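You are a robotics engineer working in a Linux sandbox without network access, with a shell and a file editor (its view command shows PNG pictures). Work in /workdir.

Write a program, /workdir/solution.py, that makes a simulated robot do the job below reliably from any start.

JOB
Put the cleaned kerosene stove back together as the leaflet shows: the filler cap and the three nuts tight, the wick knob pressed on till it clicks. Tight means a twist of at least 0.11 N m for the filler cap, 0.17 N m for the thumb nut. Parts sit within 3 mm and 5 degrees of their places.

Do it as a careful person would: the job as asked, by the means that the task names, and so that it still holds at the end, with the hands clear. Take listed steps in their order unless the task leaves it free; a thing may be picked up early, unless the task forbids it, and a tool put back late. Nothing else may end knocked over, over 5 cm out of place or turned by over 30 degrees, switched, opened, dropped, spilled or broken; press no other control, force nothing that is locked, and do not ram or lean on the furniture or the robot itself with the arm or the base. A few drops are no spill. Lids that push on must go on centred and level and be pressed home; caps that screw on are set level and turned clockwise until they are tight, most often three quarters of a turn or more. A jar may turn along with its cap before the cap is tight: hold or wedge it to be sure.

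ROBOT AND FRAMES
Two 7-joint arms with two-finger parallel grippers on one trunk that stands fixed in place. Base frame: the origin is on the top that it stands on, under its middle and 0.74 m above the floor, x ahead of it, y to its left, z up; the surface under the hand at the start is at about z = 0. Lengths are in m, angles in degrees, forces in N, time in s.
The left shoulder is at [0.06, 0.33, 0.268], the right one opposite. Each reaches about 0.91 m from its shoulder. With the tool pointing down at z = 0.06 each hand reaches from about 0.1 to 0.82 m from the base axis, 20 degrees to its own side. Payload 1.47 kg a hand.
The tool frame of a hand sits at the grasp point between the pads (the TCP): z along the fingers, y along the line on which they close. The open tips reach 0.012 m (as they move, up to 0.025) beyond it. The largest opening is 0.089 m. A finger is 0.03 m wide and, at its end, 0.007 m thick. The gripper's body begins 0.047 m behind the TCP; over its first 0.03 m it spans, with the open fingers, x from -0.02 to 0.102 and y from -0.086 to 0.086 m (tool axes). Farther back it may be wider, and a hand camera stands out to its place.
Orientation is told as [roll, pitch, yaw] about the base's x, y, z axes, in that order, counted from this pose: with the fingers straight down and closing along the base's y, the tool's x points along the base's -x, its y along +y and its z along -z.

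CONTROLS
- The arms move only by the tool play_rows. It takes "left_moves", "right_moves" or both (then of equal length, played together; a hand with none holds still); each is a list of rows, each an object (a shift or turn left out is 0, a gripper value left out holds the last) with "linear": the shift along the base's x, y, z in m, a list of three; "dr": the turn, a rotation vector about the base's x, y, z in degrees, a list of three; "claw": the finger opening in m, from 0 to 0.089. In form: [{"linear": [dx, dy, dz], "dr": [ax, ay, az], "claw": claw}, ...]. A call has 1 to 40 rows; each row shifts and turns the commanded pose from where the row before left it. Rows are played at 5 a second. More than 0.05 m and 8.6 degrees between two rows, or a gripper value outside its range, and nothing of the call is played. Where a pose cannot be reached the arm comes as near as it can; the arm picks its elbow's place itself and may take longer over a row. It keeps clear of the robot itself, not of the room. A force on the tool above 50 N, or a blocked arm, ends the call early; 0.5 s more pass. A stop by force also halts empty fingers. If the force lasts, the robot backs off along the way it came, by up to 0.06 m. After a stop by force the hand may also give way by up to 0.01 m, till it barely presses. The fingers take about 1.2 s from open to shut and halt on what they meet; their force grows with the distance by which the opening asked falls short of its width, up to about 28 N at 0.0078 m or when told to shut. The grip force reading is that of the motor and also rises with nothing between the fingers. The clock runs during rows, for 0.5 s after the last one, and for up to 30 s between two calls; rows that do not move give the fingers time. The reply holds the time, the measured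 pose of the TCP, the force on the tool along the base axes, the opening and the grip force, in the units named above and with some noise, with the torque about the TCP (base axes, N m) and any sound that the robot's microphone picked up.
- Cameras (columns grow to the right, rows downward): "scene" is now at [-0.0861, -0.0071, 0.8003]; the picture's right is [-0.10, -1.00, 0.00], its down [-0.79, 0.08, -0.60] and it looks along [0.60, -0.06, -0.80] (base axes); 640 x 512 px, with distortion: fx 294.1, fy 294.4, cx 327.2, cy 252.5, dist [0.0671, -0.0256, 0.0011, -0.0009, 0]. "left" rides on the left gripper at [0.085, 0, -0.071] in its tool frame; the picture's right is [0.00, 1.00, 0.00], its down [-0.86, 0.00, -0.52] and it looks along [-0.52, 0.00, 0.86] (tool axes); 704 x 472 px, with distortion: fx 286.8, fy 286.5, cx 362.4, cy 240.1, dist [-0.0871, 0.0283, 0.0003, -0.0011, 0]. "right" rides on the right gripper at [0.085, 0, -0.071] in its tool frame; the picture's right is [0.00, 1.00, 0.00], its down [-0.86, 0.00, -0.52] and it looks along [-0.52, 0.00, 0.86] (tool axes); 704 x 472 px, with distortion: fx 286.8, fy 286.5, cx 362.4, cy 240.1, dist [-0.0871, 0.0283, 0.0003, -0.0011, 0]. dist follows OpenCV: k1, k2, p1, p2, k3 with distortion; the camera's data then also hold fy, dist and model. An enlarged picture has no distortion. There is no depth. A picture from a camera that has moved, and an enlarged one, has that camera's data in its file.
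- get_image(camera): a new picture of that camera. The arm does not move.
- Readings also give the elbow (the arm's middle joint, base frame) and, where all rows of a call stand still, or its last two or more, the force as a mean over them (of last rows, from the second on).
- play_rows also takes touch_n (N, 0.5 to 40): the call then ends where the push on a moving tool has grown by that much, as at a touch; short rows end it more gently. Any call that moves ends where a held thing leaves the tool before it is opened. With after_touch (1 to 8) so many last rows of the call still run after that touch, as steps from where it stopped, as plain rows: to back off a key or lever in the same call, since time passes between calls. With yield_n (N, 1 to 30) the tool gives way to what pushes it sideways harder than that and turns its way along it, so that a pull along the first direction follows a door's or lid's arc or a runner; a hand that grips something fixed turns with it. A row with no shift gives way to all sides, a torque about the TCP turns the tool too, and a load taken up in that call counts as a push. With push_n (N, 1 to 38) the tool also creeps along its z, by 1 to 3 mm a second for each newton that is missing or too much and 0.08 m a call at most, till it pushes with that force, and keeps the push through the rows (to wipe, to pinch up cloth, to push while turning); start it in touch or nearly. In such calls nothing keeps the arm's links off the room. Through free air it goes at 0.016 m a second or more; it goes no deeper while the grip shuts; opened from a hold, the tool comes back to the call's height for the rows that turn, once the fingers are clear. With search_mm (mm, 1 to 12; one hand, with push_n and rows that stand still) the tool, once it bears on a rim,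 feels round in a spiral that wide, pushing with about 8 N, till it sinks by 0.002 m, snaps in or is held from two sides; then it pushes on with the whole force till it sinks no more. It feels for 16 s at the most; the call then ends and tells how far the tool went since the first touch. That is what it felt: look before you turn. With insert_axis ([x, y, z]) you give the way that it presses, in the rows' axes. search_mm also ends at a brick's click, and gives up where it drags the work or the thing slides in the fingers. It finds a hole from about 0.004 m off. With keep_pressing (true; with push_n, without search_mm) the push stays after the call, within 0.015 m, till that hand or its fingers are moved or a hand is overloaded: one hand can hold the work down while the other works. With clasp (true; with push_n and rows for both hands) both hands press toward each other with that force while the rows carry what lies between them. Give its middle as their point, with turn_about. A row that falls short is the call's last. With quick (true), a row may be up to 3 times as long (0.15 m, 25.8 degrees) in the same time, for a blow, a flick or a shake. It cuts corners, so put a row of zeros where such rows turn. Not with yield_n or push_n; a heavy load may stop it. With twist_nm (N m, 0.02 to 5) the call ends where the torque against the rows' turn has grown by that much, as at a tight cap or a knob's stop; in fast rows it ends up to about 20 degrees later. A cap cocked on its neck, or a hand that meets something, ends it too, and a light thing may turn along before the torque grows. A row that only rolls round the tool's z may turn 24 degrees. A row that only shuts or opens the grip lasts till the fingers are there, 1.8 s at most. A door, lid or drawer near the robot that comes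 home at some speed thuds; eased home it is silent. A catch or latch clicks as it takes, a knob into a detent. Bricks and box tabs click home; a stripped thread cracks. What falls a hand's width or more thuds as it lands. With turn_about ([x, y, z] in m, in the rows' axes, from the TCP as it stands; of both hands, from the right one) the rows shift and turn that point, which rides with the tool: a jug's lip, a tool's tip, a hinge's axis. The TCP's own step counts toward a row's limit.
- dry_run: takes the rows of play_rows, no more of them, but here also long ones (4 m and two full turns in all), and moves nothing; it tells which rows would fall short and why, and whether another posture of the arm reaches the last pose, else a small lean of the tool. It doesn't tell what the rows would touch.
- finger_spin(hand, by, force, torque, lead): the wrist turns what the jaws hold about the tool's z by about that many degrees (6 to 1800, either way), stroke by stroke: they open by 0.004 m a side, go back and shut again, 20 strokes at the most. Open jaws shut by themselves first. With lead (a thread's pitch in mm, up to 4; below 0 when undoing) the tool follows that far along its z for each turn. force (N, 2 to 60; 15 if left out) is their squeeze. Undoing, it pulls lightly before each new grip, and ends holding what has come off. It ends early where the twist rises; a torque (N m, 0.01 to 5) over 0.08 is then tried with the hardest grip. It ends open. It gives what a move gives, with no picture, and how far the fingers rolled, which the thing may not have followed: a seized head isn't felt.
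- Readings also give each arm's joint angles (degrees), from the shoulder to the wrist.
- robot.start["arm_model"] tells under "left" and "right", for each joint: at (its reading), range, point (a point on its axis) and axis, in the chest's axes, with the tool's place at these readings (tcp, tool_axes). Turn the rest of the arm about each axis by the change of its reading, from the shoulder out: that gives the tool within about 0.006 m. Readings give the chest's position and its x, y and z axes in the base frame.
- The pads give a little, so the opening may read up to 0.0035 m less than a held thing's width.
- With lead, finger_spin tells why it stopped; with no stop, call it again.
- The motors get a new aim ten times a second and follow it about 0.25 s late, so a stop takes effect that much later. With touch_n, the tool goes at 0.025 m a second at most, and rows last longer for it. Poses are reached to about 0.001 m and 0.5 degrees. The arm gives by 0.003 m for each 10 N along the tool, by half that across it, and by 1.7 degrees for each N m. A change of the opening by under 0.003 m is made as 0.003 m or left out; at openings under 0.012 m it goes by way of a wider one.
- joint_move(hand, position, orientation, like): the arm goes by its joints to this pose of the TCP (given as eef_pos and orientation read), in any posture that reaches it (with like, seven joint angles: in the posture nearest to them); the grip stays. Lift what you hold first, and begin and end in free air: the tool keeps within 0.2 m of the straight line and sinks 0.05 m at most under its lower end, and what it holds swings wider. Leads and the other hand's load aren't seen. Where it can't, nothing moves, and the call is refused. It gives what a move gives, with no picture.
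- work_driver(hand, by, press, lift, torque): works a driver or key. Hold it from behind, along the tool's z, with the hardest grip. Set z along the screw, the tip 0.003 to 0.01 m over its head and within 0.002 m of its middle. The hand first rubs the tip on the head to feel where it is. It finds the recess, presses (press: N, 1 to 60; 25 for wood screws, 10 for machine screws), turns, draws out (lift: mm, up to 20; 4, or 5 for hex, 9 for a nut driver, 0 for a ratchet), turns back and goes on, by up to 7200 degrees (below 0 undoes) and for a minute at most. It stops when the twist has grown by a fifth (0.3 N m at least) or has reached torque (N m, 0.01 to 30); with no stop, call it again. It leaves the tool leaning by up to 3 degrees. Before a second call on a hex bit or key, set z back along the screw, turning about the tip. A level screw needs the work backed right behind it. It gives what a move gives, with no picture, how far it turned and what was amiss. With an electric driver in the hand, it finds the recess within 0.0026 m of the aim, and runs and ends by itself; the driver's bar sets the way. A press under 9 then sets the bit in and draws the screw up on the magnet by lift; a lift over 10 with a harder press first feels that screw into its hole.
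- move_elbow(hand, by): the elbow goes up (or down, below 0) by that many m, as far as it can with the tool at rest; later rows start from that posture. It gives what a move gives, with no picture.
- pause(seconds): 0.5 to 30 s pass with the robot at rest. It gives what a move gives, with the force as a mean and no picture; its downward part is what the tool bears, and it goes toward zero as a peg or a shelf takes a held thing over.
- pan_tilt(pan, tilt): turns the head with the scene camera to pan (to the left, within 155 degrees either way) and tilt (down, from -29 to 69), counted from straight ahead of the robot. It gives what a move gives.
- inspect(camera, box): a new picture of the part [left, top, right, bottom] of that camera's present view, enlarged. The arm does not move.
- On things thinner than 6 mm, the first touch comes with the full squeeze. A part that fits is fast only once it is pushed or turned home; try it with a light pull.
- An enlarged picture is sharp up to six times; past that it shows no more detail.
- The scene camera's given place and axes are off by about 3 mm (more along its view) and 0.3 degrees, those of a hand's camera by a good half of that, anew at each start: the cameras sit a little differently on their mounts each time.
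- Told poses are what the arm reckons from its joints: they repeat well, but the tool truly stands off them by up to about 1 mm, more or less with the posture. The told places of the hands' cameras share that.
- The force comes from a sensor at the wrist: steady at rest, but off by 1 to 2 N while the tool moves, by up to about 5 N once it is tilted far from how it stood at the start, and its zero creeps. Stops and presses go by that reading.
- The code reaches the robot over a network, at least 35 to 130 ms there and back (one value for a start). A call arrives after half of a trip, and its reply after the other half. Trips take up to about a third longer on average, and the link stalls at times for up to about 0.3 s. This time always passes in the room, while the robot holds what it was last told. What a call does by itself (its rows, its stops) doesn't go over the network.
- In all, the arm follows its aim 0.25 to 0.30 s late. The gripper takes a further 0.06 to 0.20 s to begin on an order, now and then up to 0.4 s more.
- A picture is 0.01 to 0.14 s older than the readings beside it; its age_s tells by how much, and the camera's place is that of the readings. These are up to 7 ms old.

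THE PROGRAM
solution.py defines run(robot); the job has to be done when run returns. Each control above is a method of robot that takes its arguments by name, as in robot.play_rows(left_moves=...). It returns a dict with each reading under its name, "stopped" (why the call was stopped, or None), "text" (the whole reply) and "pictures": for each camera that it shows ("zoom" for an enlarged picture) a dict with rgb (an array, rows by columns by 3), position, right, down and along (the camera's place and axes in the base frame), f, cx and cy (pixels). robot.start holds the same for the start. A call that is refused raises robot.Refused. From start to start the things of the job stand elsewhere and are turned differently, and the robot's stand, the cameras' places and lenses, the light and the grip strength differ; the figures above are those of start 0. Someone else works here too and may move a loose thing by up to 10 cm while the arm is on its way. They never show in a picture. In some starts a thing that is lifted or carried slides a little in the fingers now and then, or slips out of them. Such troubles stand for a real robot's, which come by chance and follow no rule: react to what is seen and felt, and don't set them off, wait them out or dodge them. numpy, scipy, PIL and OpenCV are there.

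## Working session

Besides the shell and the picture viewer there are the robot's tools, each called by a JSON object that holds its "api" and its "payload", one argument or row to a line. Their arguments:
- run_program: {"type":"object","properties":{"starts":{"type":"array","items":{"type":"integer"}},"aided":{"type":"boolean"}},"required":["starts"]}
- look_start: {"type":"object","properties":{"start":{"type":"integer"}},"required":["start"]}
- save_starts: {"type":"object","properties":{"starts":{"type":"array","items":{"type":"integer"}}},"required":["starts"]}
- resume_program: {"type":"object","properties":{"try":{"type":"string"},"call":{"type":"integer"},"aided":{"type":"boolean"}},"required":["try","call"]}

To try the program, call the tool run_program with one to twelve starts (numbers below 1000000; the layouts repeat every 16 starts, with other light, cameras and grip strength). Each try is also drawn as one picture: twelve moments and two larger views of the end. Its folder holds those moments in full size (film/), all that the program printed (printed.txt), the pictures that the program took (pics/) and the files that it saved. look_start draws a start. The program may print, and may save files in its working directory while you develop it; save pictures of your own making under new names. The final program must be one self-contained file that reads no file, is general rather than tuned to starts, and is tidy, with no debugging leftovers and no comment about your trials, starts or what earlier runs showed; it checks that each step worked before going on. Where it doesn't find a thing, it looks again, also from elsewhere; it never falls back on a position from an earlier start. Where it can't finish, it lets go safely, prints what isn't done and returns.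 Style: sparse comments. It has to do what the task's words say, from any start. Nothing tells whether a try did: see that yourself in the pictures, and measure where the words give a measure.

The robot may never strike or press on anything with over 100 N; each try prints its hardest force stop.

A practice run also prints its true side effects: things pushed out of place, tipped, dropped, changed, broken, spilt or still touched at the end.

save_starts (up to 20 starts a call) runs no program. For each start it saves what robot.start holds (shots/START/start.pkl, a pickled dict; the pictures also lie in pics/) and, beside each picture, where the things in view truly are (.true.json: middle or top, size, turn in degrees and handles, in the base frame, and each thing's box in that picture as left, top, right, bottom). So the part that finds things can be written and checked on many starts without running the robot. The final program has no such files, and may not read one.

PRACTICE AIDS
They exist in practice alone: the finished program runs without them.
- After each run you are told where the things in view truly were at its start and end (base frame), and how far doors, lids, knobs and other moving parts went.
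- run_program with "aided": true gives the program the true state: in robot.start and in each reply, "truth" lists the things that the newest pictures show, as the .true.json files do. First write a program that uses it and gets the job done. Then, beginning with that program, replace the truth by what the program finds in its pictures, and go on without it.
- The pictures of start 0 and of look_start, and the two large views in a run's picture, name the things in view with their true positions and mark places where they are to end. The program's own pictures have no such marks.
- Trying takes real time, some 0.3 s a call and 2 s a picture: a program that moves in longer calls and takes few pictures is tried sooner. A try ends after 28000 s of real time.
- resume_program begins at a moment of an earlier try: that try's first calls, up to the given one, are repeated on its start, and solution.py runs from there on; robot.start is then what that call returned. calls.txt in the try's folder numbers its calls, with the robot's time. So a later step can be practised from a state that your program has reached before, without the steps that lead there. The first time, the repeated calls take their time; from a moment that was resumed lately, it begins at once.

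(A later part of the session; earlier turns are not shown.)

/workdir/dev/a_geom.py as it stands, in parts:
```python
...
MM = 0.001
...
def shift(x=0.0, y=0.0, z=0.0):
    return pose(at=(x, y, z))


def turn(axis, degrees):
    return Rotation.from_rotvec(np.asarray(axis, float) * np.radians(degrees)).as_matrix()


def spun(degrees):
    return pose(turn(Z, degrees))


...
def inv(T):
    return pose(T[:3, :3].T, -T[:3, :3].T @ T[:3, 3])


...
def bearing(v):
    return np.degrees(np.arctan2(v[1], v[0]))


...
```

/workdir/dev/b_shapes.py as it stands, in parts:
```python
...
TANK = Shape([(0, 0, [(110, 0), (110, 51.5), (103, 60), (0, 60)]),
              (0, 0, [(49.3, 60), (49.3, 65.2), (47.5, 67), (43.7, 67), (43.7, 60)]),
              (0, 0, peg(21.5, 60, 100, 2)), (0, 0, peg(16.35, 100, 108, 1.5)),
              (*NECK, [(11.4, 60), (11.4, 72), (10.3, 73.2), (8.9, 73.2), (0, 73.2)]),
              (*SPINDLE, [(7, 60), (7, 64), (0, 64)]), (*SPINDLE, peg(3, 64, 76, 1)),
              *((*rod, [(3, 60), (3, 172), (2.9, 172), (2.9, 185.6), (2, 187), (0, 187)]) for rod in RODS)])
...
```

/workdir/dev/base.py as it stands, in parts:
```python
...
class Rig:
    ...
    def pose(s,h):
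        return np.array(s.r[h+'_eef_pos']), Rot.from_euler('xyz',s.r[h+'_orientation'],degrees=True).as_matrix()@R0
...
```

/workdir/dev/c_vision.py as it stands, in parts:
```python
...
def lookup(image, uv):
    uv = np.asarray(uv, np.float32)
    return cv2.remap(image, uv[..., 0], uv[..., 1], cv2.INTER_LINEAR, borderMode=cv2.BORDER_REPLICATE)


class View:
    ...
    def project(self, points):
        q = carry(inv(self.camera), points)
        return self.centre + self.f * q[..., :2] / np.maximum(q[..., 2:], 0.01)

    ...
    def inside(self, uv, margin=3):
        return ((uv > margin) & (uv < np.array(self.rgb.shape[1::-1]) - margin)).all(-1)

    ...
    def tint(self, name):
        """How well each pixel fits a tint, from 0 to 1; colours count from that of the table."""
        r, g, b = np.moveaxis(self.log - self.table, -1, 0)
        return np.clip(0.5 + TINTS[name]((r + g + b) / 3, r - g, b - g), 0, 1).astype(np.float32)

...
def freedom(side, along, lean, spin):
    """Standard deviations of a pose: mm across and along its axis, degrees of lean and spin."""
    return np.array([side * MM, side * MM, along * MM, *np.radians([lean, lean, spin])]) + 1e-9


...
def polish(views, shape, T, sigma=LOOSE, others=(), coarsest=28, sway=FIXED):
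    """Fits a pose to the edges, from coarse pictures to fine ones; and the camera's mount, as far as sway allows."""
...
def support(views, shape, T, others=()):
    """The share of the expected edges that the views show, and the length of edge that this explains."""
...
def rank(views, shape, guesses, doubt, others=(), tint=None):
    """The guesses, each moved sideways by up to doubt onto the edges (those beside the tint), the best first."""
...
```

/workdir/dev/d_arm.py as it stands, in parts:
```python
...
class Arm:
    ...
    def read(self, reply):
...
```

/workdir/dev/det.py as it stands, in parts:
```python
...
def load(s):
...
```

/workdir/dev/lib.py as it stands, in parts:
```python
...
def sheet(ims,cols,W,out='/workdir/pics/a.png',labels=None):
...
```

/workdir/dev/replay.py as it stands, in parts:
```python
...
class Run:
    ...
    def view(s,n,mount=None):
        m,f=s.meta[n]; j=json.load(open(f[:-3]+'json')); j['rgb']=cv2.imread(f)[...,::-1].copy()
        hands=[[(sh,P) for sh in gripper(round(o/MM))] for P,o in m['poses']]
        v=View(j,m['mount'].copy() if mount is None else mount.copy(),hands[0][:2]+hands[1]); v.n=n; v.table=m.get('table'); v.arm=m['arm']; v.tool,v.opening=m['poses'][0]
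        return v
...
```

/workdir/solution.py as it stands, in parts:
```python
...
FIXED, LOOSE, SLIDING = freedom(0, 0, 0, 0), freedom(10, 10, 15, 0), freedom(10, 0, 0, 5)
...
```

```bash
cd /workdir/dev; cat h_job.py zdev.py zaid.py steps.py
```

```text
class Job(Finder):
    """Moves the parts."""

    def plan(self, part, start, goals):
        """The cheapest arm and grasp that take the part from start to one of the goals, or None."""
        terrain, best = self.terrain(), (np.inf,)
        for (cost, grasp), arm in itertools.product(part.grasps(), self.arms):
            if cost >= best[0] or not goals:
                break
            picks = terrain.costs(arm, part, start, grasp, part.opening, self.lift(part, start))
            cost += picks.min() + 10 * max(-arm.side * start[1, 3], 0)
            if cost < best[0]:
                cost += self.placing(terrain, arm, part, goals, grasp)[0]
            if cost < best[0]:
                best = cost, arm, spun(part.spins[picks.argmin()]) @ grasp
        return best[1:] or None

    def on_stove(self, T):
        return gap(T[:3, 3], self.tank[:3, 3]) < TANK.radius

    def lift(self, part, T):
        """How far a part at T has to rise to be free."""
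        return ABOVE - part.lowest(T) if self.on_stove(T) else 0.045

    def placing(self, terrain, arm, part, goals, grasp):
        """The cost and the pose of the part for the best goal and spin at which to set it down."""
        best = np.inf, None
        for goal in goals:
            cost = terrain.costs(arm, part, goal, grasp, part.release, self.lift(part, goal))
            if part.twist and self.on_stove(goal):
                cost = cost + 12 / (strokes(cost) + 2)
            if cost.min() < best[0]:
                best = cost.min(), goal @ spun(part.spins[cost.argmin()])
        return best

    def destinations(self, part):
        """Its seats; else spots at which to stand it for a new grip; else ones at which to lay it on its side."""
        seats = [self.tank @ place for place in self.seats(part)]
        yield seats
        spots = self.free_spots(part)
        yield [spot for spot in spots if self.plan(part, spot, seats)]
        yield [spot @ spun(a) @ pose(turn(Y, 90), Z * part.shape.radius) for spot in spots[:2] for a in range(0, 360, 60)]

    def pick(self, part):
        plan = next(filter(None, (self.plan(part, part.at, goals) for goals in self.destinations(part))), None)
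        if plan is None:
            part.at, self.bumps = None, []
            raise Retry("no hand can take it where it lies")
        arm, grasp = plan
        self.stand_by(arm.other)
        top = TANK.height if self.on_stove(part.at) else carry(part.at, part.shape.points)[:, 2].max()
        rise = top + 0.03 - carry(part.at @ grasp, Z * finger_tip(part.opening))[2]
        self.travel(arm, raised(part.at @ grasp, rise), claw=part.opening)
        self.confirm(part, arm)
        self.reach(arm, part, part.at @ grasp, rise)
        arm.clasp(part)
        grasp = inv(part.at) @ arm.pose
        arm.part, arm.grasp = part, grasp @ shift(y=carry(inv(grasp), part.hold)[1])
        arm.free, part.at = arm.aim[2, 3] + self.lift(part, part.at), None
        arm.withdraw(0.035 if part.shape is POST else 0.012)

    def reach(self, arm, part, tool, rise):
        """Lowers the open fingers round a part."""
        arm.free, rise = arm.aim[2, 3], min(rise - 0.02, 2 * part.shape.size)
        arm.steer(raised(tool, rise))
        if arm.feel(-rise, 4, 0.004):
            arm.step(MM * Z)
            if arm.pose[2, 3] - tool[2, 3] > 0.5 * part.depth + 3 * MM:
                self.bumps.append((fingertips(arm.opening), arm.pose))
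                raise Retry("the fingers met something beside it")

    def deliver(self, part, arm):
        terrain = self.terrain()
        options = (self.placing(terrain, arm, part, goals, arm.grasp)[1] for goals in self.destinations(part))
        goal = next((T for T in options if T is not None), None)
        if goal is None:
            raise GiveUp(f"there is no room to set the {part.name} down")
        self.travel(arm, raised(goal, self.lift(part, goal)) @ arm.grasp)
        if self.on_stove(goal):
            self.mount(part, arm, inv(self.tank) @ goal)
        else:
            self.set_down(part, arm, goal)

    def set_down(self, part, arm, goal):
        arm.free, rest = arm.aim[2, 3] + 0.02, arm.settle()
        arm.feel(-self.lift(part, goal) - 0.01, 3, 0.003)
        arm.unload(rest)
        part.at = arm.pose @ inv(arm.grasp)
        arm.jaws(part.opening)
        arm.withdraw()

    def mount(self, part, arm, place):
        """Puts the held part in its place, which is given in the tank's frame."""
        arm.free = arm.aim[2, 3]
        self.hover(part, arm, place, ABOVE)
        if part.entry + 0.04 < ABOVE:
            if arm.feel(part.entry + 0.015 - ABOVE):
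                raise Retry("it met something over its place")
            self.hover(part, arm, place, part.entry + 0.015)
        rest, tool = arm.settle(), self.tank @ place @ arm.grasp
        self.enter(part, arm, tool)
        short = self.lower(part, arm, tool, rest)
        print('   short', short * 1e3)
        if part.twist:
            room = strokes(self.terrain().costs(arm, part, arm.aim @ inv(arm.grasp), arm.grasp, part.release, 0))[0]
            TRUTH(arm, part)
            self.stroke(part, arm, arm.grasp, min(10 * room, 90))
            TRUTH(arm, part)
        arm.unload(rest)
        part.place = place
        arm.jaws(part.release)
        arm.free = arm.aim[2, 3] + ABOVE - carry(arm.aim, Z * finger_tip(part.release))[2]
        arm.withdraw()

    def hover(self, part, arm, place, height):
        """Brings the held part over its place, by sight."""
        for _ in range(4):
            self.sight(arm, carry(self.tank @ place, Z * (part.entry - part.seat)))
            tool = raised(self.tank @ place, height - part.seat) @ arm.grasp
            move, spin = difference(arm.pose, tool)
            arm.play(arm.path(tool, 0.01, 3))
            if np.linalg.norm(move[:2]) < 2.5 * MM and np.linalg.norm(spin) < 2:
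                break

    def enter(self, part, arm, tool):
        """Dabs the held part on what guides it until it goes on."""
        entry = raised(tool, part.entry - part.seat)
        arm.steer(raised(entry, 3 * MM), inv(arm.grasp)[:3, 3])
        for seek in (lambda: arm.feel(-9 * MM, 4, 0.0015), lambda: arm.push(6, search_mm=4)):
            seek()
            arm.settle()
            print('   entered', (entry[2, 3] - arm.pose[2, 3]) * 1e3, (carry(arm.pose, inv(arm.grasp)[:3, 3]) - carry(tool, inv(arm.grasp)[:3, 3])) * 1e3)
            if arm.pose[2, 3] < entry[2, 3] - 2.5 * MM:
                return
        raise Retry("it would not go on")

    def lower(self, part, arm, tool, rest):
        """Slides the held part down toward its seat, easing off side loads; returns how far short it stayed."""
        stuck = 0
        while stuck < (1 if part.twist or part.shape is KNOB else 3):
            load, height = arm.settle() - rest, arm.pose[2, 3] - tool[2, 3]
            print('   load', load, 'height', height * 1e3)
            if np.linalg.norm(load[:2]) > 1.2:
                arm.step(np.clip(load * [1, 1, 0] * 0.25, -1, 1) * MM)
            touched = arm.feel(-min(height + 3 * MM, 0.035), 3 + stuck, 0.004 if height > 0.03 else 0.002)
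            if touched and arm.pose[2, 3] - tool[2, 3] < 1.5 * MM or height < -3 * MM:
                break
            stuck = stuck + 1 if height - (arm.pose[2, 3] - tool[2, 3]) < 1 * MM else 0
        return arm.pose[2, 3] - tool[2, 3]

    def stance(self, part, seat):
        """The best arm and grasp for working on a part that is on the stove."""
        terrain, best = self.terrain(), (np.inf,)
        for (cost, grasp), arm in itertools.product(part.grasps(), self.arms):
            if cost < best[0]:
                placing, T = self.placing(terrain, arm, part, [seat], grasp)
                cost += placing + 2 * (arm is not self.busy())
                if cost < best[0]:
                    best = cost, arm, inv(seat) @ T @ grasp
        if len(best) == 1:
            raise GiveUp(f"no hand can get at the {part.name}")
        self.stand_by(best[1].other)
        return best[1:]

    def busy(self):
        return min(self.arms, key=lambda arm: gap(arm.aim[:3, 3], self.tank[:3, 3]))

    def press(self, part):
        """Pushes the knob home with shut fingers."""
        seat = self.where(part)
        arm, grasp = self.stance(part, seat)
        tool = pose((seat @ grasp)[:3, :3], carry(seat, Z * part.shape.height)) @ shift(z=-finger_tip(0))
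        self.travel(arm, raised(tool, ABOVE - part.seat - part.shape.height), claw=0)
        arm.free = arm.aim[2, 3]
        arm.steer(raised(tool, 0.016))
        rest = arm.settle()
        arm.feel(-0.02, 3, 0.002)
        for _ in range(25):
            load = arm.settle() - rest
            arm.step(np.r_[np.clip(load[:2] * 0.3, -1.5, 1.5), -2] * MM)
            if re.search("snap|click", arm.heard) or load[2] > 38:
                break
        arm.unload(rest)
        arm.withdraw(0.005)

    def stroke(self, part, arm, grasp, span):
        """Turns the part in the fingers clockwise under a light push; returns the angle if it did not come tight."""
        T = arm.aim @ inv(grasp)
        poses = [raised(T, -(2 + a / 100) * MM) @ spun(-a) @ grasp for a in np.arange(0, span + 1, 5)]
        print('   stroke', span, (inv(self.tank) @ arm.pose @ inv(grasp))[:3, 3] * 1e3)
        if poses and arm.play(poses, twist_nm=part.twist):
            arm.settle()
            return True
        return False

    def tighten(self, part):
        seat = raised(self.where(part), 2 * MM)
        arm, grasp = self.stance(part, seat)
        tool = seat @ grasp
        rise = ABOVE + 0.01 - carry(tool, Z * finger_tip(part.release))[2]
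        self.travel(arm, raised(tool, rise), claw=part.release)
        self.track(arm)
        self.reach(arm, part, raised(self.where(part), 2 * MM) @ grasp, rise)
        self.track(arm)
        seat = raised(self.where(part), 2 * MM)
        span = 10 * strokes(self.terrain().costs(arm, part, seat, grasp, part.release, 0))[0]
        for _ in range(8):
            arm.steer(seat @ grasp)
            rest = arm.settle()
            arm.clasp(part)
            tight = self.stroke(part, arm, grasp, span)
            arm.jaws(part.release)
            TRUTH(arm, part)
            if tight:
                break
            arm.play([seat @ spun(-a) @ grasp for a in np.linspace(span, 0, int(span / 8) + 2)])
        arm.withdraw(0.012)

    def advance(self, part):
        """Takes a part from whatever state it is in to being done."""
        for _ in range(4):
            if part.place is None and part.at is None and not any(arm.part for arm in self.arms):
                self.find(part)
            if part.at is not None:
                self.pick(part)
            for arm in self.arms:
                if arm.part:
                    self.deliver(part, arm)
            if part.place is not None:
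                if part.twist:
                    self.tighten(part)
                elif part.shape is KNOB:
                    self.press(part)
                self.examine(part, self.busy())
                return
        raise Retry("it never got to the stove")


import pickle, traceback
np.set_printoptions(precision=3, suppress=True, linewidth=200)
LOG = dict(n=0, views=[])


def spy(robot, quiet=False):
    class R:
        start, Refused = robot.start, robot.Refused
        def __getattr__(self, name):
            def call(**k):
                r = getattr(robot, name)(**k)
                LOG['n'] += 1
                LOG['last'] = r
                if name != 'inspect' and not quiet:
                    for h in ('left', 'right'):
                        if h + '_moves' in k or k.get('hand') == h or name == 'pause' and LOG.get('h') == h:
                            LOG['h'] = h
                            opts = {a: b for a, b in k.items() if not a.endswith('_moves')}
                            extra = [l for l in r['text'].split('\n') if not re.match(r'(left|right|time_s|chest|head|truth)', l) and l.strip()]
                            print(f"  #{LOG['n']} {h[0]} n{len(k.get(h + '_moves', []))}", opts or '', (np.array(r[h + '_eef_pos']) * 1e3).round(1).tolist(), r[h + '_orientation'], 'F', r[h + '_wrist_force'], 'T', r[h + '_torque'],
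                                  'w', r[h + '_gripper_width'], r[h + '_finger_force'], (r['stopped'] or '')[:75], ' | '.join(extra)[:300])
                return r
            return call
    return R()


_look = Arm.look
def look(self, *a):
    v = _look(self, *a)
    LOG['views'].append(dict(n=LOG['n'], arm=self.name, told=v.told, mount=v.mount.copy(), table=self.table, poses=[(x.pose, x.opening) for x in (self, self.other)]))
    v.n = LOG['n']
    return v
Arm.look = look

NAMES = {id(v): k for k, v in list(globals().items()) if isinstance(v, Shape)}
_polish = polish
def noisy(views, shape, T, sigma=LOOSE, others=(), coarsest=28, sway=FIXED):
    m = views[0].mount.copy()
    R = _polish(views, shape, T, sigma, others, coarsest, sway)
    print('    fit', NAMES[id(shape)], [getattr(v, 'n', 0) for v in views], 'd', (R[:3, 3] - T[:3, 3]) * 1e3, 'r', difference(T, R)[1], 'sway', (views[0].mount - m)[:3] * 1e3,
          'sup', [round(float(support([v], shape, R, others)[0]), 2) for v in views])
    LOG.setdefault('fits', []).append((NAMES[id(shape)], [(v.n, v.mount.copy()) for v in views], T, R, [(NAMES[id(s)], P) for s, P in others]))
    return R


def dump():
    pickle.dump({k: LOG.get(k) for k in ('views', 'fits')}, open('log.pkl', 'wb'))


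def save_state(job, robot, tag):
    start = {k: robot.start[k] for k in ('chest position', 'arm_model', 'text')}
    arms = [{k: (dict(v, rgb=np.zeros(v['rgb'].shape[:2] + (0,))) if k == 'lens' else v) for k, v in vars(a).items() if k not in ('robot', 'other', 'part')} for a in job.arms]
    extra = {k: v for k, v in vars(job).items() if k in ('tank', 'leaflet', 'flat')}
    pickle.dump(dict(extra=extra, arms=arms, parts=[(p.at, p.place, p.done) for p in job.parts], n=LOG['n']), open(f'state_{tag}.pkl', 'wb'))
    print('STATE', tag, 'call', LOG['n'])


def load_state(robot, data):
    job = Job.__new__(Job)
    job.arms = Arm.__new__(Arm), Arm.__new__(Arm)
    for a, d, o in zip(job.arms, data['arms'], job.arms[::-1]):
        vars(a).update(d, robot=robot, other=o, part=None)
    job.parts, job.bumps = make_parts(), []
    vars(job).update(data['extra'])
    for p, (p.at, p.place, p.done) in zip(job.parts, data['parts']):
        pass
    LOG['n'] = data['n']
    return job


_follow = Arm.follow
def follow(self, poses, stopped):
    _follow(self, poses, stopped)
    m, r = difference(self.aim, self.pose)
    if np.linalg.norm(m) > 1.5 * MM or np.linalg.norm(r) > 0.7: print('      off', (m * 1e3).round(1), r.round(1))
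Arm.follow = follow


def TRUTH(arm, part):
    r = arm.robot.get_image(camera='scene')
    for t in r.get('truth') or []:
        if 'tank' in t['name'] or part.name in t['name'] and t['centre'][2] > 0.05: print('      TRUE', t['name'], t['centre'], t['yaw'], t['tilt'], t['foot_top_z'])


def survey_aided(job, robot):
    truth = {}
    def note(r):
        for t in r.get('truth') or []:
            truth[(t['name'], tuple(np.round(t['centre'], 2)))] = t
    note(robot.start)
    for arm in job.arms:
        arm.go(upright(180 - 90 * arm.side, (0.5, 0.45 * arm.side, SAFE)))
    t = [t for t in truth.values() if 'tank' in t['name']][0]
    job.tank = pose(turn(Z, t['yaw'] - 90), (*t['centre'][:2], 0))
    L = [t for t in truth.values() if 'leaflet' in t['name']]
    job.leaflet = pose(turn(Z, L[0]['yaw'] - 90), (*L[0]['centre'][:2], 0)) @ shift(x=0.097) if L else shift(0.34, 0, 0)
    for arm in job.arms:
        s = arm.side
        job.calibrate(arm, job.tank)
        views = []
        for y, yaw in ((0.215, 180 - 90 * s), (0.435, 180 + 90 * s)):
            arm.go(upright(yaw, (0.53, y * s, SAFE)))
            views.append(arm.look(np.array([0.53, 0.32 * s, 0.02]), 0.24))
            note(LOG['last'])
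        used = []
        for part in job.parts:
            for t in truth.values():
                if part.name.split()[-2:] == t['name'].split()[-len(part.name.split()[-2:]):] and t['centre'][1] * s > 0 and part.at is None and not any(t is u for u in used):
                    used.append(t)
                    c = np.array(t['centre'])
                    zoom = arm.look(c, 1.5 * part.shape.size)
                    if part.shape is PLATE:
                        rots = [turn(Z, a) for a in range(0, 120, 6)]
                    else:
                        rots = [turn(Z, a) @ turn(Y, t['tilt']) for a in range(0, 360, 15 if t['tilt'] > 2 else 360)]
                    T, share = search([views[0], zoom], part.shape, [part.shape.posed(c, r) for r in rots], 0.004, freedom(10, 10, 15, 10 * (part.shape is PLATE)), keep=3)
                    if part.shape is not PLATE:
                        T = part.shape.posed(part.shape.middle(T), turn(Z, bearing(T[:3, 2])) @ turn(Y, tilt(T) * (tilt(T) > 3)))
                    elif tilt(T) < 1.5:
                        T = pose(swing(T[:3, 2], Z) @ T[:3, :3], T[:3, 3])
                    part.at = T
                    print(part.name, (part.shape.middle(T) - c) * 1e3, round(tilt(T), 1), t['tilt'], round(share, 2))
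        job.stand_by(arm)


def find_aided(self, part):
    arm = self.arms[part.shape in (RING, GUIDE, INNER, OUTER, CHIMNEY, POST)]
    s, views = arm.side, []
    self.stand_by(arm.other)
    for y, yaw in ((0.215, 180 - 90 * s), (0.435, 180 + 90 * s)):
        self.travel(arm, upright(yaw, (0.53, y * s, SAFE)), claw=OPEN)
        views.append(arm.look(np.array([0.53, 0.32 * s, 0.02]), 0.24))
    for t in LOG['last']['truth']:
        c = np.array(t['centre'])
        if part.name in t['name'] and all(np.linalg.norm(sh.middle(T) - c) > 0.01 for sh, T in self.things() if sh is part.shape):
            zoom = arm.look(c, 1.5 * part.shape.size)
            rots = [turn(Z, a) for a in range(0, 120, 6)] if part.shape is PLATE else [turn(Z, a) @ turn(Y, t['tilt']) for a in range(0, 360, 15 if t['tilt'] > 2 else 360)]
            T, share = search([views[0], zoom], part.shape, [part.shape.posed(c, r) for r in rots], 0.004, freedom(10, 10, 15, 10 * (part.shape is PLATE)), keep=3)
            if part.shape is not PLATE:
                T = part.shape.posed(part.shape.middle(T), turn(Z, bearing(T[:3, 2])) @ turn(Y, tilt(T) * (tilt(T) > 3)))
            part.at = T
            return
    raise GiveUp('not found')
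Finder.find = find_aided


def run(robot):
    global polish
    robot = spy(robot)
    job = load_state(robot, pickle.loads(STATE)) if STATE else Job(robot)
    try:
        if not STATE:
            survey_aided(job, robot)
            save_state(job, robot, 0)
        polish = noisy
        for k in STEPS:
            print('==', k, job.parts[k].name)
            for attempt in range(3):
                try:
                    job.advance(job.parts[k]); break
                except Retry as e:
                    print('RETRY', e)
                    for arm in job.arms:
                        if not arm.part and arm.free: arm.jaws(arm.opening + 0.008)
                        arm.withdraw()
            else: break
            save_state(job, robot, k + 1)
    except Exception:
        print(traceback.format_exc())
    dump()
import sys,glob,pickle
a,b=int(sys.argv[1]),int(sys.argv[2])
st=b''
if len(sys.argv)>3:
    st=open(sorted(glob.glob('/workdir/runs/%s*'%sys.argv[3]))[-1]+'/state_%d.pkl'%a,'rb').read(); print('call',pickle.loads(st)['n'])
open('/workdir/dev/zsteps.py','w').write(f'\nSTEPS = range({a}, {b})\nSTATE = {st!r}\n')
```

```bash
cd /workdir/dev; cat det.py t5.py t6.py lib.py zcollect.py offline.py pp.sh; cat o0 o1; ls /workdir /workdir/runs /workdir/runs/016_start16 /workdir/runs/016_start16/pics /workdir/shots/0
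```

```text
exec(open('/workdir/dev/replay.py').read().split("if __name__")[0])
CELL=4*MM
GRID=np.stack(np.meshgrid(np.arange(0.2,0.76,CELL),np.arange(-0.68,0.68,CELL),[0],indexing='ij'),-1)[:,:,0]
def table_colour(view):
    uv=view.project(GRID[25:110]); col=lookup(view.log,uv)[view.inside(uv)]
    r,g,b=col.T; col=col[(r-g>0.02)&(r-g<0.25)&(g-b>0.08)]
    return np.median(col[col.mean(1)>np.percentile(col.mean(1),40)],0)
STARTS=(16,17,19,21,22,23,25,27,28,31)
def load(s):
    R=Run(f'016_start{s}'); W={t:R.view(n) for t,n in R.log['tags'][:6]}
    for v in W.values(): v.table=table_colour(v)
    parts=make_parts(); items=[]
    tr=[t for t in R.log['truth'] if any(p.name in t['name'] for p in parts)]
    for t,(name,n) in zip(tr,R.log['tags'][6:]):
        z=R.view(n); z.table=W[(z.arm,0.445)].table
        items.append((next(p for p in parts if p.name in name),t,z))
    return R,W,items
def true_tank(R):
    t=[t for t in R.log['truth'] if 'tank' in t['name']][0]
    return pose(turn(Z,t['yaw']-90),(*t['centre'][:2],0))
def calibrated(s):
    R,W,items=load(s); T=true_tank(R)
    for arm in ('left','right'):
        vs=[v for k,v in W.items() if k[0]==arm]; m=np.zeros(6)
        for v in vs+[z for _,_,z in items if z.arm==arm]: v.mount=m
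        polish(vs,TANK,T,freedom(0.3,0,0,1),coarsest=40,sway=freedom(4,4,0.2,0.2))
    return R,W,items,T
exec(open('/workdir/dev/det.py').read())
import collections
out=[]; rng=np.random.default_rng(0)
for s in STARTS[int(sys.argv[1])::2]:
    R,W,items=load(s); line=[]
    for p,t,z in items:
        c=np.array(t['centre']); views=[z,W[(z.arm,0.185)]]
        t0=time.time()
        if p.shape is PLATE: rots=[turn(Z,a) for a in range(0,120,6)]
        else: rots=sphere(15,90)
        g=c+rng.normal(0,1,3)*[0.003,0.003,0.002]*(1+p.shape.size/0.04)
        T,sh=search(views,p.shape,[p.shape.posed(g,r) for r in rots],0.008+0.2*p.shape.size,freedom(10,10,15,10*(p.shape is PLATE)))
        e=(p.shape.middle(T)-c)*1e3
        pts=p.shape.skin(p.shape.size/6); cols=[]
        for v in views:
            q=carry(T,pts[~p.shape.hides(carry(inv(T),v.camera[:3,3]),pts)]); q=q[~v.covered(q)]
            r,gg,b=(lookup(v.log,v.project(q)[None])[0]-v.table).T; cols.append(np.c_[(r+gg+b)/3,r-gg,b-gg])
        out.append((s,p.name,T,e,sh,np.vstack(cols)))
        bad=np.linalg.norm(e)>4.5 or abs(tilt(T)-t['tilt'])>4
        line.append(f"{p.name[-4:]}:{sh:.2f}"+(f"!e{e.round()}t{tilt(T):.0f}/{t['tilt']}" if bad else ''))
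    print(s,len(items),' '.join(line),f'{time.time()-t0:.1f}s',flush=True)
pickle.dump(out,open(f't5_{sys.argv[1]}.pkl','wb'))
exec(open('/workdir/dev/det.py').read())
for s in STARTS[int(sys.argv[1])::2]:
    R,W,items,tank=calibrated(s); line=[]; t0=time.time()
    done=set()
    for p,t,z in items:
        if (p.name,z.arm) in done: continue
        done.add((p.name,z.arm))
        side=1 if z.arm=='left' else -1
        views=[W[(z.arm,0.445)],W[(z.arm,0.185)]]
        step=0.04
        cells=[np.array([x,y*side,p.shape.height/2+0.005]) for x in np.arange(0.3,0.74,step) for y in np.arange(0.02,0.64,step)]
        rk=rank(views,p.shape,[p.shape.posed(c,np.eye(3)) for c in cells],step*0.55,[(TANK,tank)],p.tint)
        seeds=[]
        for sc,T in rk:
            if all(gap(T[:3,3],U[:3,3])>max(p.shape.radius,0.02) for _,U in seeds): seeds.append((sc,T))
            if len(seeds)>=15: break
        res=[]
        for q,u,_ in items:
            if q.name==p.name:
                d=[np.linalg.norm(p.shape.middle(T)-u['centre']) for _,T in seeds]
                k=next((i for i,x in enumerate(d) if x<0.012+0.25*p.shape.size),-1); res.append(f'{k}({d[k]*1e3:.0f})' if k>=0 else 'X')
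        line.append(p.name.split()[0 if 'tube' in p.name else -1]+':'+','.join(res))
    print(s,' '.join(line),f'{time.time()-t0:.0f}s',flush=True)
import glob,pickle,sys,os,time
_d=os.path.dirname(__file__)
for _f in sorted(glob.glob(_d+'/[a-y]_*.py')): exec(compile(open(_f).read(),_f,'exec'))
np.set_printoptions(precision=4,suppress=True,linewidth=200)
def overlay(view,items,others=(),scale=1.0):
    im=view.rgb.copy()
    for k,(shape,T) in enumerate(items):
        o=Outline(view,shape,T,others)
        col=[(255,0,255),(0,255,0),(255,255,0),(0,255,255)][k%4]
        for p,t in zip(o.uv,o.tangent):
            cv2.line(im,tuple(((p-2*t)*16).astype(int)),tuple(((p+2*t)*16).astype(int)),col,1,cv2.LINE_AA,4)
    return im
def sheet(ims,cols,W,out='/workdir/pics/a.png',labels=None):
    H=int(W*474/704); rows=(len(ims)+cols-1)//cols
    m=np.zeros((H*rows,W*cols,3),np.uint8)
    for k,im in enumerate(ims):
        s=min(W/im.shape[1],H/im.shape[0])
        im=cv2.resize(im,None,fx=s,fy=s,interpolation=cv2.INTER_AREA)[:H,:W].copy()
        if labels: cv2.putText(im,str(labels[k]),(3,14),cv2.FONT_HERSHEY_SIMPLEX,0.45,(255,255,0),1,cv2.LINE_AA)
        m[(k//cols)*H:(k//cols)*H+im.shape[0],(k%cols)*W:(k%cols)*W+im.shape[1]]=im
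    cv2.imwrite(out,m[...,::-1])
def dimfit(views,make,par,free,T,dofs,mounts=(),reaches=(12,8,5,3,2,2),slop=0.5):
    """joint fit of dimensions, pose, camera mounts and a shift per arm posture (sigma slop mm)"""
    par=dict(par); T=T.copy()
    key=lambda v:tuple(np.round(v.tool[:3,3]/0.01))+tuple(np.round(v.tool[:3,0],1))
    groups=sorted({key(v) for v in views})
    for v in views:
        if not hasattr(v,'slop'): v.slop=np.zeros(3)
    for reach in reaches:
        sh=make(par); A=[];b=[];w=[]; shs=[]
        for k in free:
            for e in (0.01,-0.01):
                s=make({**par,k:par[k]+e})
                if len(s.edges(np.ones(3))[0])==len(sh.edges(np.ones(3))[0]): break
            shs.append((s,e))
        for v in views:
            o=Outline(v,sh,T); off,wt=o.match(reach)
            if not len(off): continue
            eye=carry(inv(T),v.camera[:3,3])
            cols=[((v.project(carry(T,s.edges(eye)[0][o.index]))-o.uv)*o.normal).sum(1)/e for s,e in shs]
            J=np.c_[np.array(cols).T.reshape(len(off),-1),o.by_pose[:,dofs]*1e-3]
            for m in mounts: J=np.c_[J,o.by_mount*1e-3*(v.mount is m)]
            for g in groups: J=np.c_[J,o.by_mount[:,:3]*1e-3*(key(v)==g)]
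            A.append(J);b.append(off);w.append(wt)
        A=np.vstack(A);b=np.concatenate(b);w=np.concatenate(w)
        x=np.zeros(A.shape[1]); n=3*len(groups)
        pw=np.full(len(x),0.3); pw[-n:]=30/slop**2
        x0=np.zeros(len(x)); x0[-n:]=-np.concatenate([next(v.slop for v in views if key(v)==g) for g in groups])
        for it in range(8):
            r=b-A@x; ww=w/(1+(r/(reach/4))**2)
            H=A.T@(A*ww[:,None])+np.diag(pw)
            x=np.linalg.solve(H,A.T@(ww*b)+pw*x0)
        for i,k in enumerate(free): par[k]+=x[i]
        d=np.zeros(6); d[dofs]=x[len(free):len(free)+len(dofs)]*1e-3; T=T@nudge(d)
        for i,m in enumerate(mounts): m+=x[len(free)+len(dofs)+6*i:][:6]*1e-3
        for v in views:
            dd=x[-n:].reshape(-1,3)[groups.index(key(v))]; v.slop=v.slop+dd; v.told=v.told@shift(*(dd*1e-3))
    print('med res',np.median(np.abs(r[w>0.5])).round(2),'support',w.mean().round(2),{k:round(float(par[k]),2) for k in free})
    print('at',T[:3,3],'axis',T[:3,2],'yaw',bearing(T[:3,0]).round(2),[m*1e3 for m in mounts])
    print('slop',[next(v.slop for v in views if key(v)==g).round(1).tolist() for g in groups])
    return par,T


def run(robot):
    robot = spy(robot, quiet=True)
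    job = Scene(robot)
    truth, tags = {}, []
    def note(r):
        for t in r.get('truth') or []:
            truth[(t['name'], tuple(np.round(t['centre'], 2)))] = t
    note(robot.start)
    for y, way in ((0.2, 1), (0.185, -1), (0.445, 1)):
        for arm in job.arms:
            arm.go(upright(180 + 90 * way * arm.side, (0.53, y * arm.side, 0.40)))
        for arm in job.arms:
            tags.append(((arm.name, y), arm.look().n))
            note(LOG['last'])
    for t in list(truth.values()):
        for part in job.parts:
            if part.name in t['name']:
                c = np.array(t['centre'])
                tags.append((t['name'], job.arms[int(c[1] < 0.08)].look(c, 1.5 * part.shape.size + 0.015).n))
                break
    pickle.dump(dict(views=LOG['views'], fits=None, tags=tags, truth=list(truth.values())), open('log.pkl', 'wb'))
exec(open('/workdir/dev/lib.py').read().replace("__file__","'/workdir/dev/lib.py'"))
from truth import truth
class Fake:
    def __init__(s,n): s.start=pickle.load(open(f'/workdir/shots/{n}/start.pkl','rb'))
def setup(n,seed=0):
    rng=np.random.default_rng(seed)
    job=Job(Fake(n)); tr=truth(n)
    t=[t for t in tr if 'tank' in t['name']][0]
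    job.tank=pose(turn(Z,t['yaw']-90),(*t['centre'][:2],0))
    L=[t for t in tr if 'leaflet' in t['name']]
    job.leaflet=pose(turn(Z,L[0]['yaw']-90),(*L[0]['centre'][:2],0))@shift(x=0.097) if L else shift(0.34,0,0)
    used=[]
    for p in job.parts:
        for t in tr:
            if p.name in t['name'] and p.at is None and not any(t is u for u in used):
                used.append(t)
                p.at=p.shape.posed(np.array(t['centre']),turn(Z,rng.uniform(0,360))@turn(Y,t['tilt']))
    return job
if __name__=='__main__':
  for n in range(16):
    job=setup(n); out=[]; t0=time.time()
    for p in job.parts:
        places=[shift(*(xy*MM),p.seat) for xy in p.places]
        places=[P for P in places if not any(o.shape is p.shape and o.place is not None and gap(o.place[:3,3],P[:3,3])<0.01 for o in job.parts)]
        if p.at is None: out.append('?'); p.place=places[0]; continue
        r=job.plan(p,p.at,[job.tank@P for P in places])
        if not r: out.append(f'{p.name[-5:]}:NONE(t{tilt(p.at):.0f})'); p.place=places[0]; p.at=None; continue
        arm,g=r; tl=angle((p.at@g)[:3,2],-Z); p.at=None
        ter=job.terrain()
        c,seat=job.placing(ter,arm,p,[job.tank@P for P in places],g)
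        p.place=inv(job.tank)@seat
        out.append(f'{p.name[-4:]}:{arm.name[0]}{tl:.0f}/{angle(g[:3,2],-Z):.0f}')
    print(n,' '.join(out),f'{time.time()-t0:.0f}s')
#!/bin/bash
# pp.sh RUN from to : compact print of a run's log between two '==' markers
f=$(ls -d /workdir/runs/$1* | tail -1)/printed.txt
awk -v a="== $2 " -v b="== $3 " 'index($0,a)==1{p=1} index($0,b)==1{p=0} p' $f | sed -e "s/stopped in row \([0-9]*\) ([a-z]* hand): the force on the tool changed.*/TOUCH\1/" -e "s/n0 {'seconds': 0.5}/pause/" -e "s/'touch_n': /t/" -e 's/np.float64//g' -e 's/, / /g' -e 's/  */ /g' -e 's/ sway \[[-0. ]*\]//' -e 's/ T \[[^]]* \([^ ]*\)\]/ Tz\1/' | cut -c1-230
16 ring:1(5) guide:0(1) inner:X outer:0(1) chimney:0(9) plate:0(12) post:0(1),1(2),2(4) cap:0(2) knob:0(1) nut:1(4),2(11),0(2) 14s
19 ring:0(8) guide:0(2) inner:2(12) outer:0(1) chimney:0(6) plate:0(4) post:0(4),1(1),2(1) cap:0(2) knob:0(3) nut:2(4),1(2),0(2) 15s
22 ring:0(2) guide:0(4) inner:0(4) outer:0(3) chimney:0(3) plate:0(5) post:0(6),1(4),2(3) cap:0(2) knob:0(1) nut:2(2),1(1),0(1) 14s
25 ring:0(4) guide:0(13) inner:0(5) outer:0(8) chimney:0(7) plate:0(9) post:0(4),1(7),2(10) cap:0(1) knob:0(1) nut:2(2),1(2),0(1) 15s
28 ring:2(4) guide:0(3) inner:0(6) outer:0(6) chimney:0(5) plate:0(6) post:3(2),2(1),0(3) cap:0(1) knob:0(3) nut:1(2),2(7),0(1) 14s
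17 ring:1(5) guide:0(2) inner:0(4) outer:0(4) chimney:0(5) plate:0(2) post:0(2),1(3),2(3) cap:0(3) knob:0(1) nut:2(7),0(1),1(3) 14s
21 ring:0(3) guide:0(3) inner:0(2) outer:0(1) chimney:0(5) plate:0(4) post:0(4),1(2),2(2) cap:0(2) knob:0(3) nut:0(1),1(2),3(7) 14s
23 ring:1(2) guide:0(3) inner:0(3) outer:0(3) chimney:0(3) plate:0(5) post:2(1),0(2),1(3) cap:0(1) knob:0(3) nut:2(5),1(1),0(3) 15s
27 ring:1(9) guide:0(3) inner:0(2) outer:0(0) chimney:0(10) plate:0(4) post:6(3),2(4),0(1) cap:0(3) knob:0(0) nut:1(3),2(3),0(3) 15s
31 ring:1(9) guide:0(2) inner:10(13) outer:0(5) chimney:0(3) plate:0(4) post:1(2),0(1),2(2) cap:0(5) knob:0(5) nut:2(8),1(4),0(3) 15s
/workdir:
__pycache__
dev
pics
runs
shots
solution.py
start0

/workdir/runs:
002_start0
003_start0
005_start0
006_start0
007_start0
008_start0
009_start0
009_start12
010_start4
011_start4
012_start4
013_start4
014_start4
015_start4
016_start16
016_start17
016_start19
016_start21
016_start22
016_start23
016_start25
016_start27
016_start28
016_start31

/workdir/runs/016_start16:
calls.txt
film
film.png
log.pkl
pics
printed.txt
solution.py

/workdir/runs/016_start16/pics:
000_left.json
000_left.png
000_right.json
000_right.png
000_scene.json
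000_scene.png
005_zoom.json
005_zoom.png
006_zoom.json
006_zoom.png
011_zoom.json
011_zoom.png
012_zoom.json
012_zoom.png
017_zoom.json
017_zoom.png
018_zoom.json
018_zoom.png
019_zoom.json
019_zoom.png
020_zoom.json
020_zoom.png
021_zoom.json
021_zoom.png
022_zoom.json
022_zoom.png
023_zoom.json
023_zoom.png
024_zoom.json
024_zoom.png
025_zoom.json
025_zoom.png
026_zoom.json
026_zoom.png
027_zoom.json
027_zoom.png
028_zoom.json
028_zoom.png
029_zoom.json
029_zoom.png
030_zoom.json
030_zoom.png
031_zoom.json
031_zoom.png
032_zoom.json
032_zoom.png

/workdir/shots/0:
pics
start.pkl
```

View /workdir/start0/pics/000_scene.png

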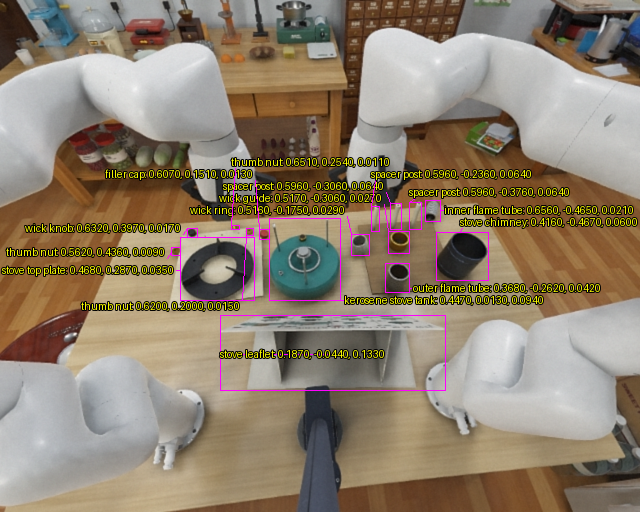

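```bash
cd /workdir/dev; cat replay.py; cat > t7.py <<'E'
exec(open('/workdir/dev/det.py').read())
R,W,items=load(int(sys.argv[1]))
sheet([v.rgb for v in W.values()],2,704,labels=list(W))
E
python3 t7.py 16
```

```text
exec(open('/workdir/dev/lib.py').read().replace("__file__","'/workdir/dev/lib.py'"))
import json
class Run:
    def __init__(s,name):
        s.dir=sorted(glob.glob('/workdir/runs/%s*'%name))[-1]
        d=pickle.load(open(s.dir+'/log.pkl','rb')); s.fits=d['fits'] or []; s.log=d
        files=sorted(glob.glob(s.dir+'/pics/*_zoom.png'),key=lambda f:int(f.split('/')[-1].split('_')[0]))
        s.meta={m['n']:(m,f) for m,f in zip(d['views'],files)}
    def view(s,n,mount=None):
        m,f=s.meta[n]; j=json.load(open(f[:-3]+'json')); j['rgb']=cv2.imread(f)[...,::-1].copy()
        hands=[[(sh,P) for sh in gripper(round(o/MM))] for P,o in m['poses']]
        v=View(j,m['mount'].copy() if mount is None else mount.copy(),hands[0][:2]+hands[1]); v.n=n; v.table=m.get('table'); v.arm=m['arm']; v.tool,v.opening=m['poses'][0]
        return v
    def fit(s,name,n):
        for k,vs,T0,T,oth in s.fits[::-1]:
            if k==name and n in [a for a,_ in vs]:
                return [s.view(a,m) for a,m in vs],globals()[k],T0,T,[(globals()[a],P) for a,P in oth]
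    def show(s,ns,cols=2,W=704,crop=None):
        ims=[]
        for n in ns:
            im=None
            for k,vs,T0,T,oth in s.fits:
                for a,m in vs:
                    if a==n:
                        v=s.view(a,m)
                        if im is not None: v.rgb=im
                        im=overlay(v,[(globals()[k],T)],[(globals()[a],P) for a,P in oth])
            ims.append(im if im is not None else s.view(n).rgb)
        sheet(ims,cols,W,labels=ns)
if __name__=='__main__':
    Run(sys.argv[1]).show([int(a) for a in sys.argv[4:]],int(sys.argv[2]),int(sys.argv[3]))
```

View /workdir/pics/a.png

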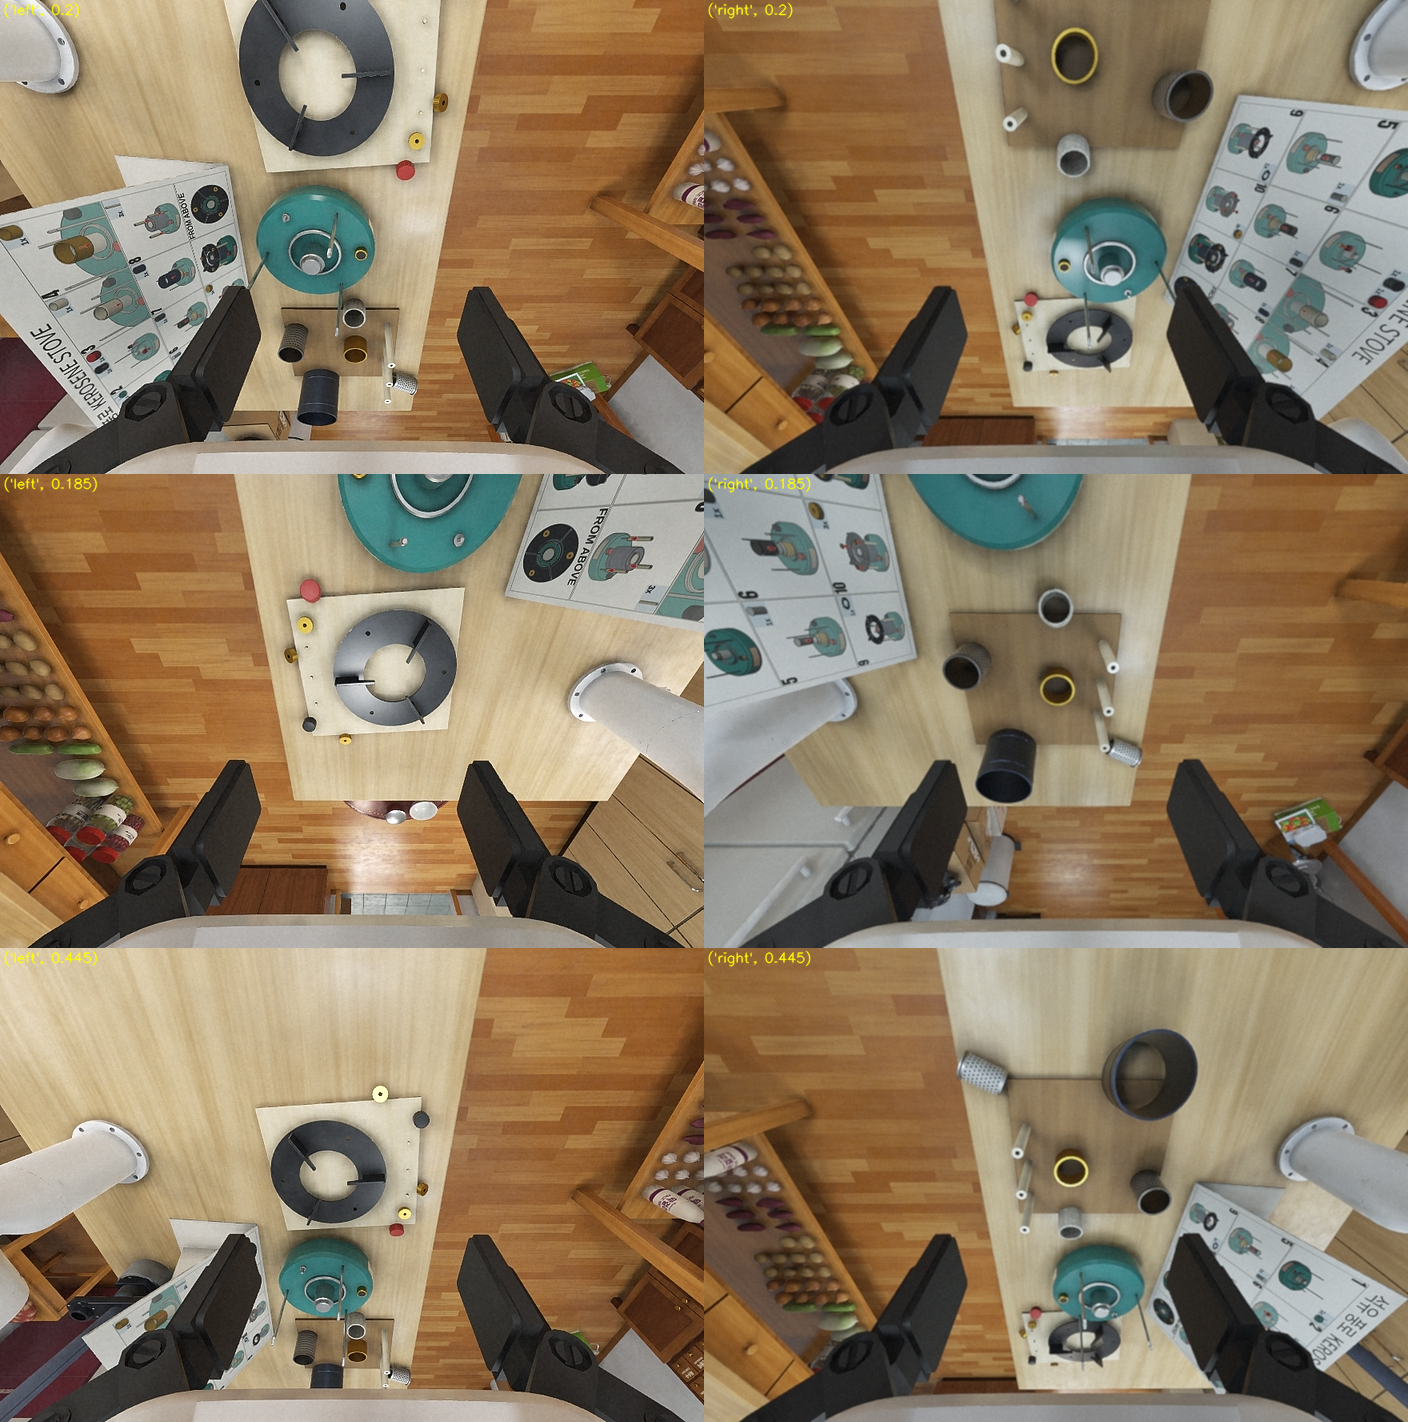

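```bash
cd /workdir/dev; cp [a-y]_*.py old/; cat > g_find.py <<'E'


CELL = 4 * MM
GRID = np.stack(np.meshgrid(np.arange(0.1, 0.8, CELL), np.arange(-0.7, 0.7, CELL), [0], indexing="ij"), -1)[:, :, 0]


def from_above(view, image):
    """An image of the view as a map of the table top."""
    uv = view.project(GRID)
    return lookup(image, uv) * view.inside(uv)


def table_colour(view):
    uv = view.project(GRID[50:135])
    colours = lookup(view.log, uv)[view.inside(uv)]
    r, g, b = colours.T
    wood = (r - g > 0.02) & (r - g < 0.25) & (g - b > 0.08)
    colours = colours[wood] if wood.mean() > 0.05 else colours
    return np.median(colours[colours.mean(1) >= np.percentile(colours.mean(1), 40)], 0)


def leaflet_foot(views):
    """The pose of the middle of the leaflet's lower edge, or None."""
    paper = ndimage.binary_opening(np.maximum.reduce([from_above(view, view.tint("paper")) for view in views]) > 0.5, iterations=1)
    labels, _ = ndimage.label(ndimage.binary_opening(ndimage.binary_fill_holes(ndimage.binary_closing(paper, iterations=2)), iterations=5))
    sizes = np.bincount(labels.ravel())[1:]
    if sizes.max(initial=0) * CELL ** 2 < 0.02:
        return None
    corners = cv2.approxPolyDP(cv2.convexHull(GRID[labels == sizes.argmax() + 1][:, :2].astype(np.float32)), 0.006, True)[:, 0]
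    a, b = max(zip(corners, np.roll(corners, -1, 0)), key=lambda edge: edge[1][1] - edge[0][1])
    return pose(turn(Z, bearing(b - a) - 90), (*(a + b) / 2, 0))
E
cat > t8.py <<'E'
exec(open('/workdir/dev/replay.py').read().split("if __name__")[0])
STARTS=(16,17,19,21,22,23,25,27,28,31)
ims=[]
def grounded(T): return pose(turn(Z,bearing(T[:3,0])),T[:3,3]*[1,1,0])
for s in STARTS:
    R=Run(f'016_start{s}'); W={t:R.view(n) for t,n in R.log['tags'][:6]}
    for v in W.values(): v.table=table_colour(v)
    views=[W[('left',0.2)],W[('right',0.2)]]
    t=[t for t in R.log['truth'] if 'leaflet' in t['name']][0]
    L=pose(turn(Z,t['yaw']-90),(*t['centre'][:2],0))@shift(x=0.097)
    F=leaflet_foot(views); d=inv(L)@F
    t=[t for t in R.log['truth'] if 'tank' in t['name']][0]; TT=pose(turn(Z,t['yaw']-90),(*t['centre'][:2],0))
    t0=time.time()
    guesses=[shift(0.53+x,y) for x,y in itertools.product(np.arange(-0.2,0.21,0.04),repeat=2)]
    T=grounded(rank(views,TANK,guesses,0.025,tint='teal')[0][1]); e0=(T-TT)[:2,3]*1e3
    T=polish(views,TANK,T,freedom(10,0,0,0))
    sc=[support(views,TANK,T@spun(a))[1] for a in range(0,360,3)]; a=3*np.argmax(sc); T=polish(views,TANK,T@spun(a),SLIDING)
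    print(s,'leaflet',(d[:2,3]*1e3).round(),round(bearing(d[:3,0]),1),'tank',e0.round(),((T-TT)[:2,3]*1e3).round(1),round(bearing((inv(TT)@T)[:3,0]),1),np.round([support(views,TANK,T@spun(b)) for b in (0,120,240)],3).tolist(),round(time.time()-t0))
    m=np.dstack([from_above(v,v.tint('paper')) for v in views]+[np.zeros(GRID.shape[:2])])
    ims.append((m*255).astype(np.uint8))
sheet(ims,4,350)
E
python3 t8.py
```

```text
Traceback (most recent call last):
  File "/workdir/dev/t8.py", line 1, in <module>
    exec(open('/workdir/dev/replay.py').read().split("if __name__")[0])
    ~~~~^^^^^^^^^^^^^^^^^^^^^^^^^^^^^^^^^^^^^^^^^^^^^^^^^^^^^^^^^^^^^^^
  File "<string>", line 1, in <module>
  File "<string>", line 3, in <module>
  File "/workdir/dev/h_job.py", line 3, in <module>
    class Job(Finder):
              ^^^^^^
NameError: name 'Finder' is not defined. Did you mean: 'filter'?
```

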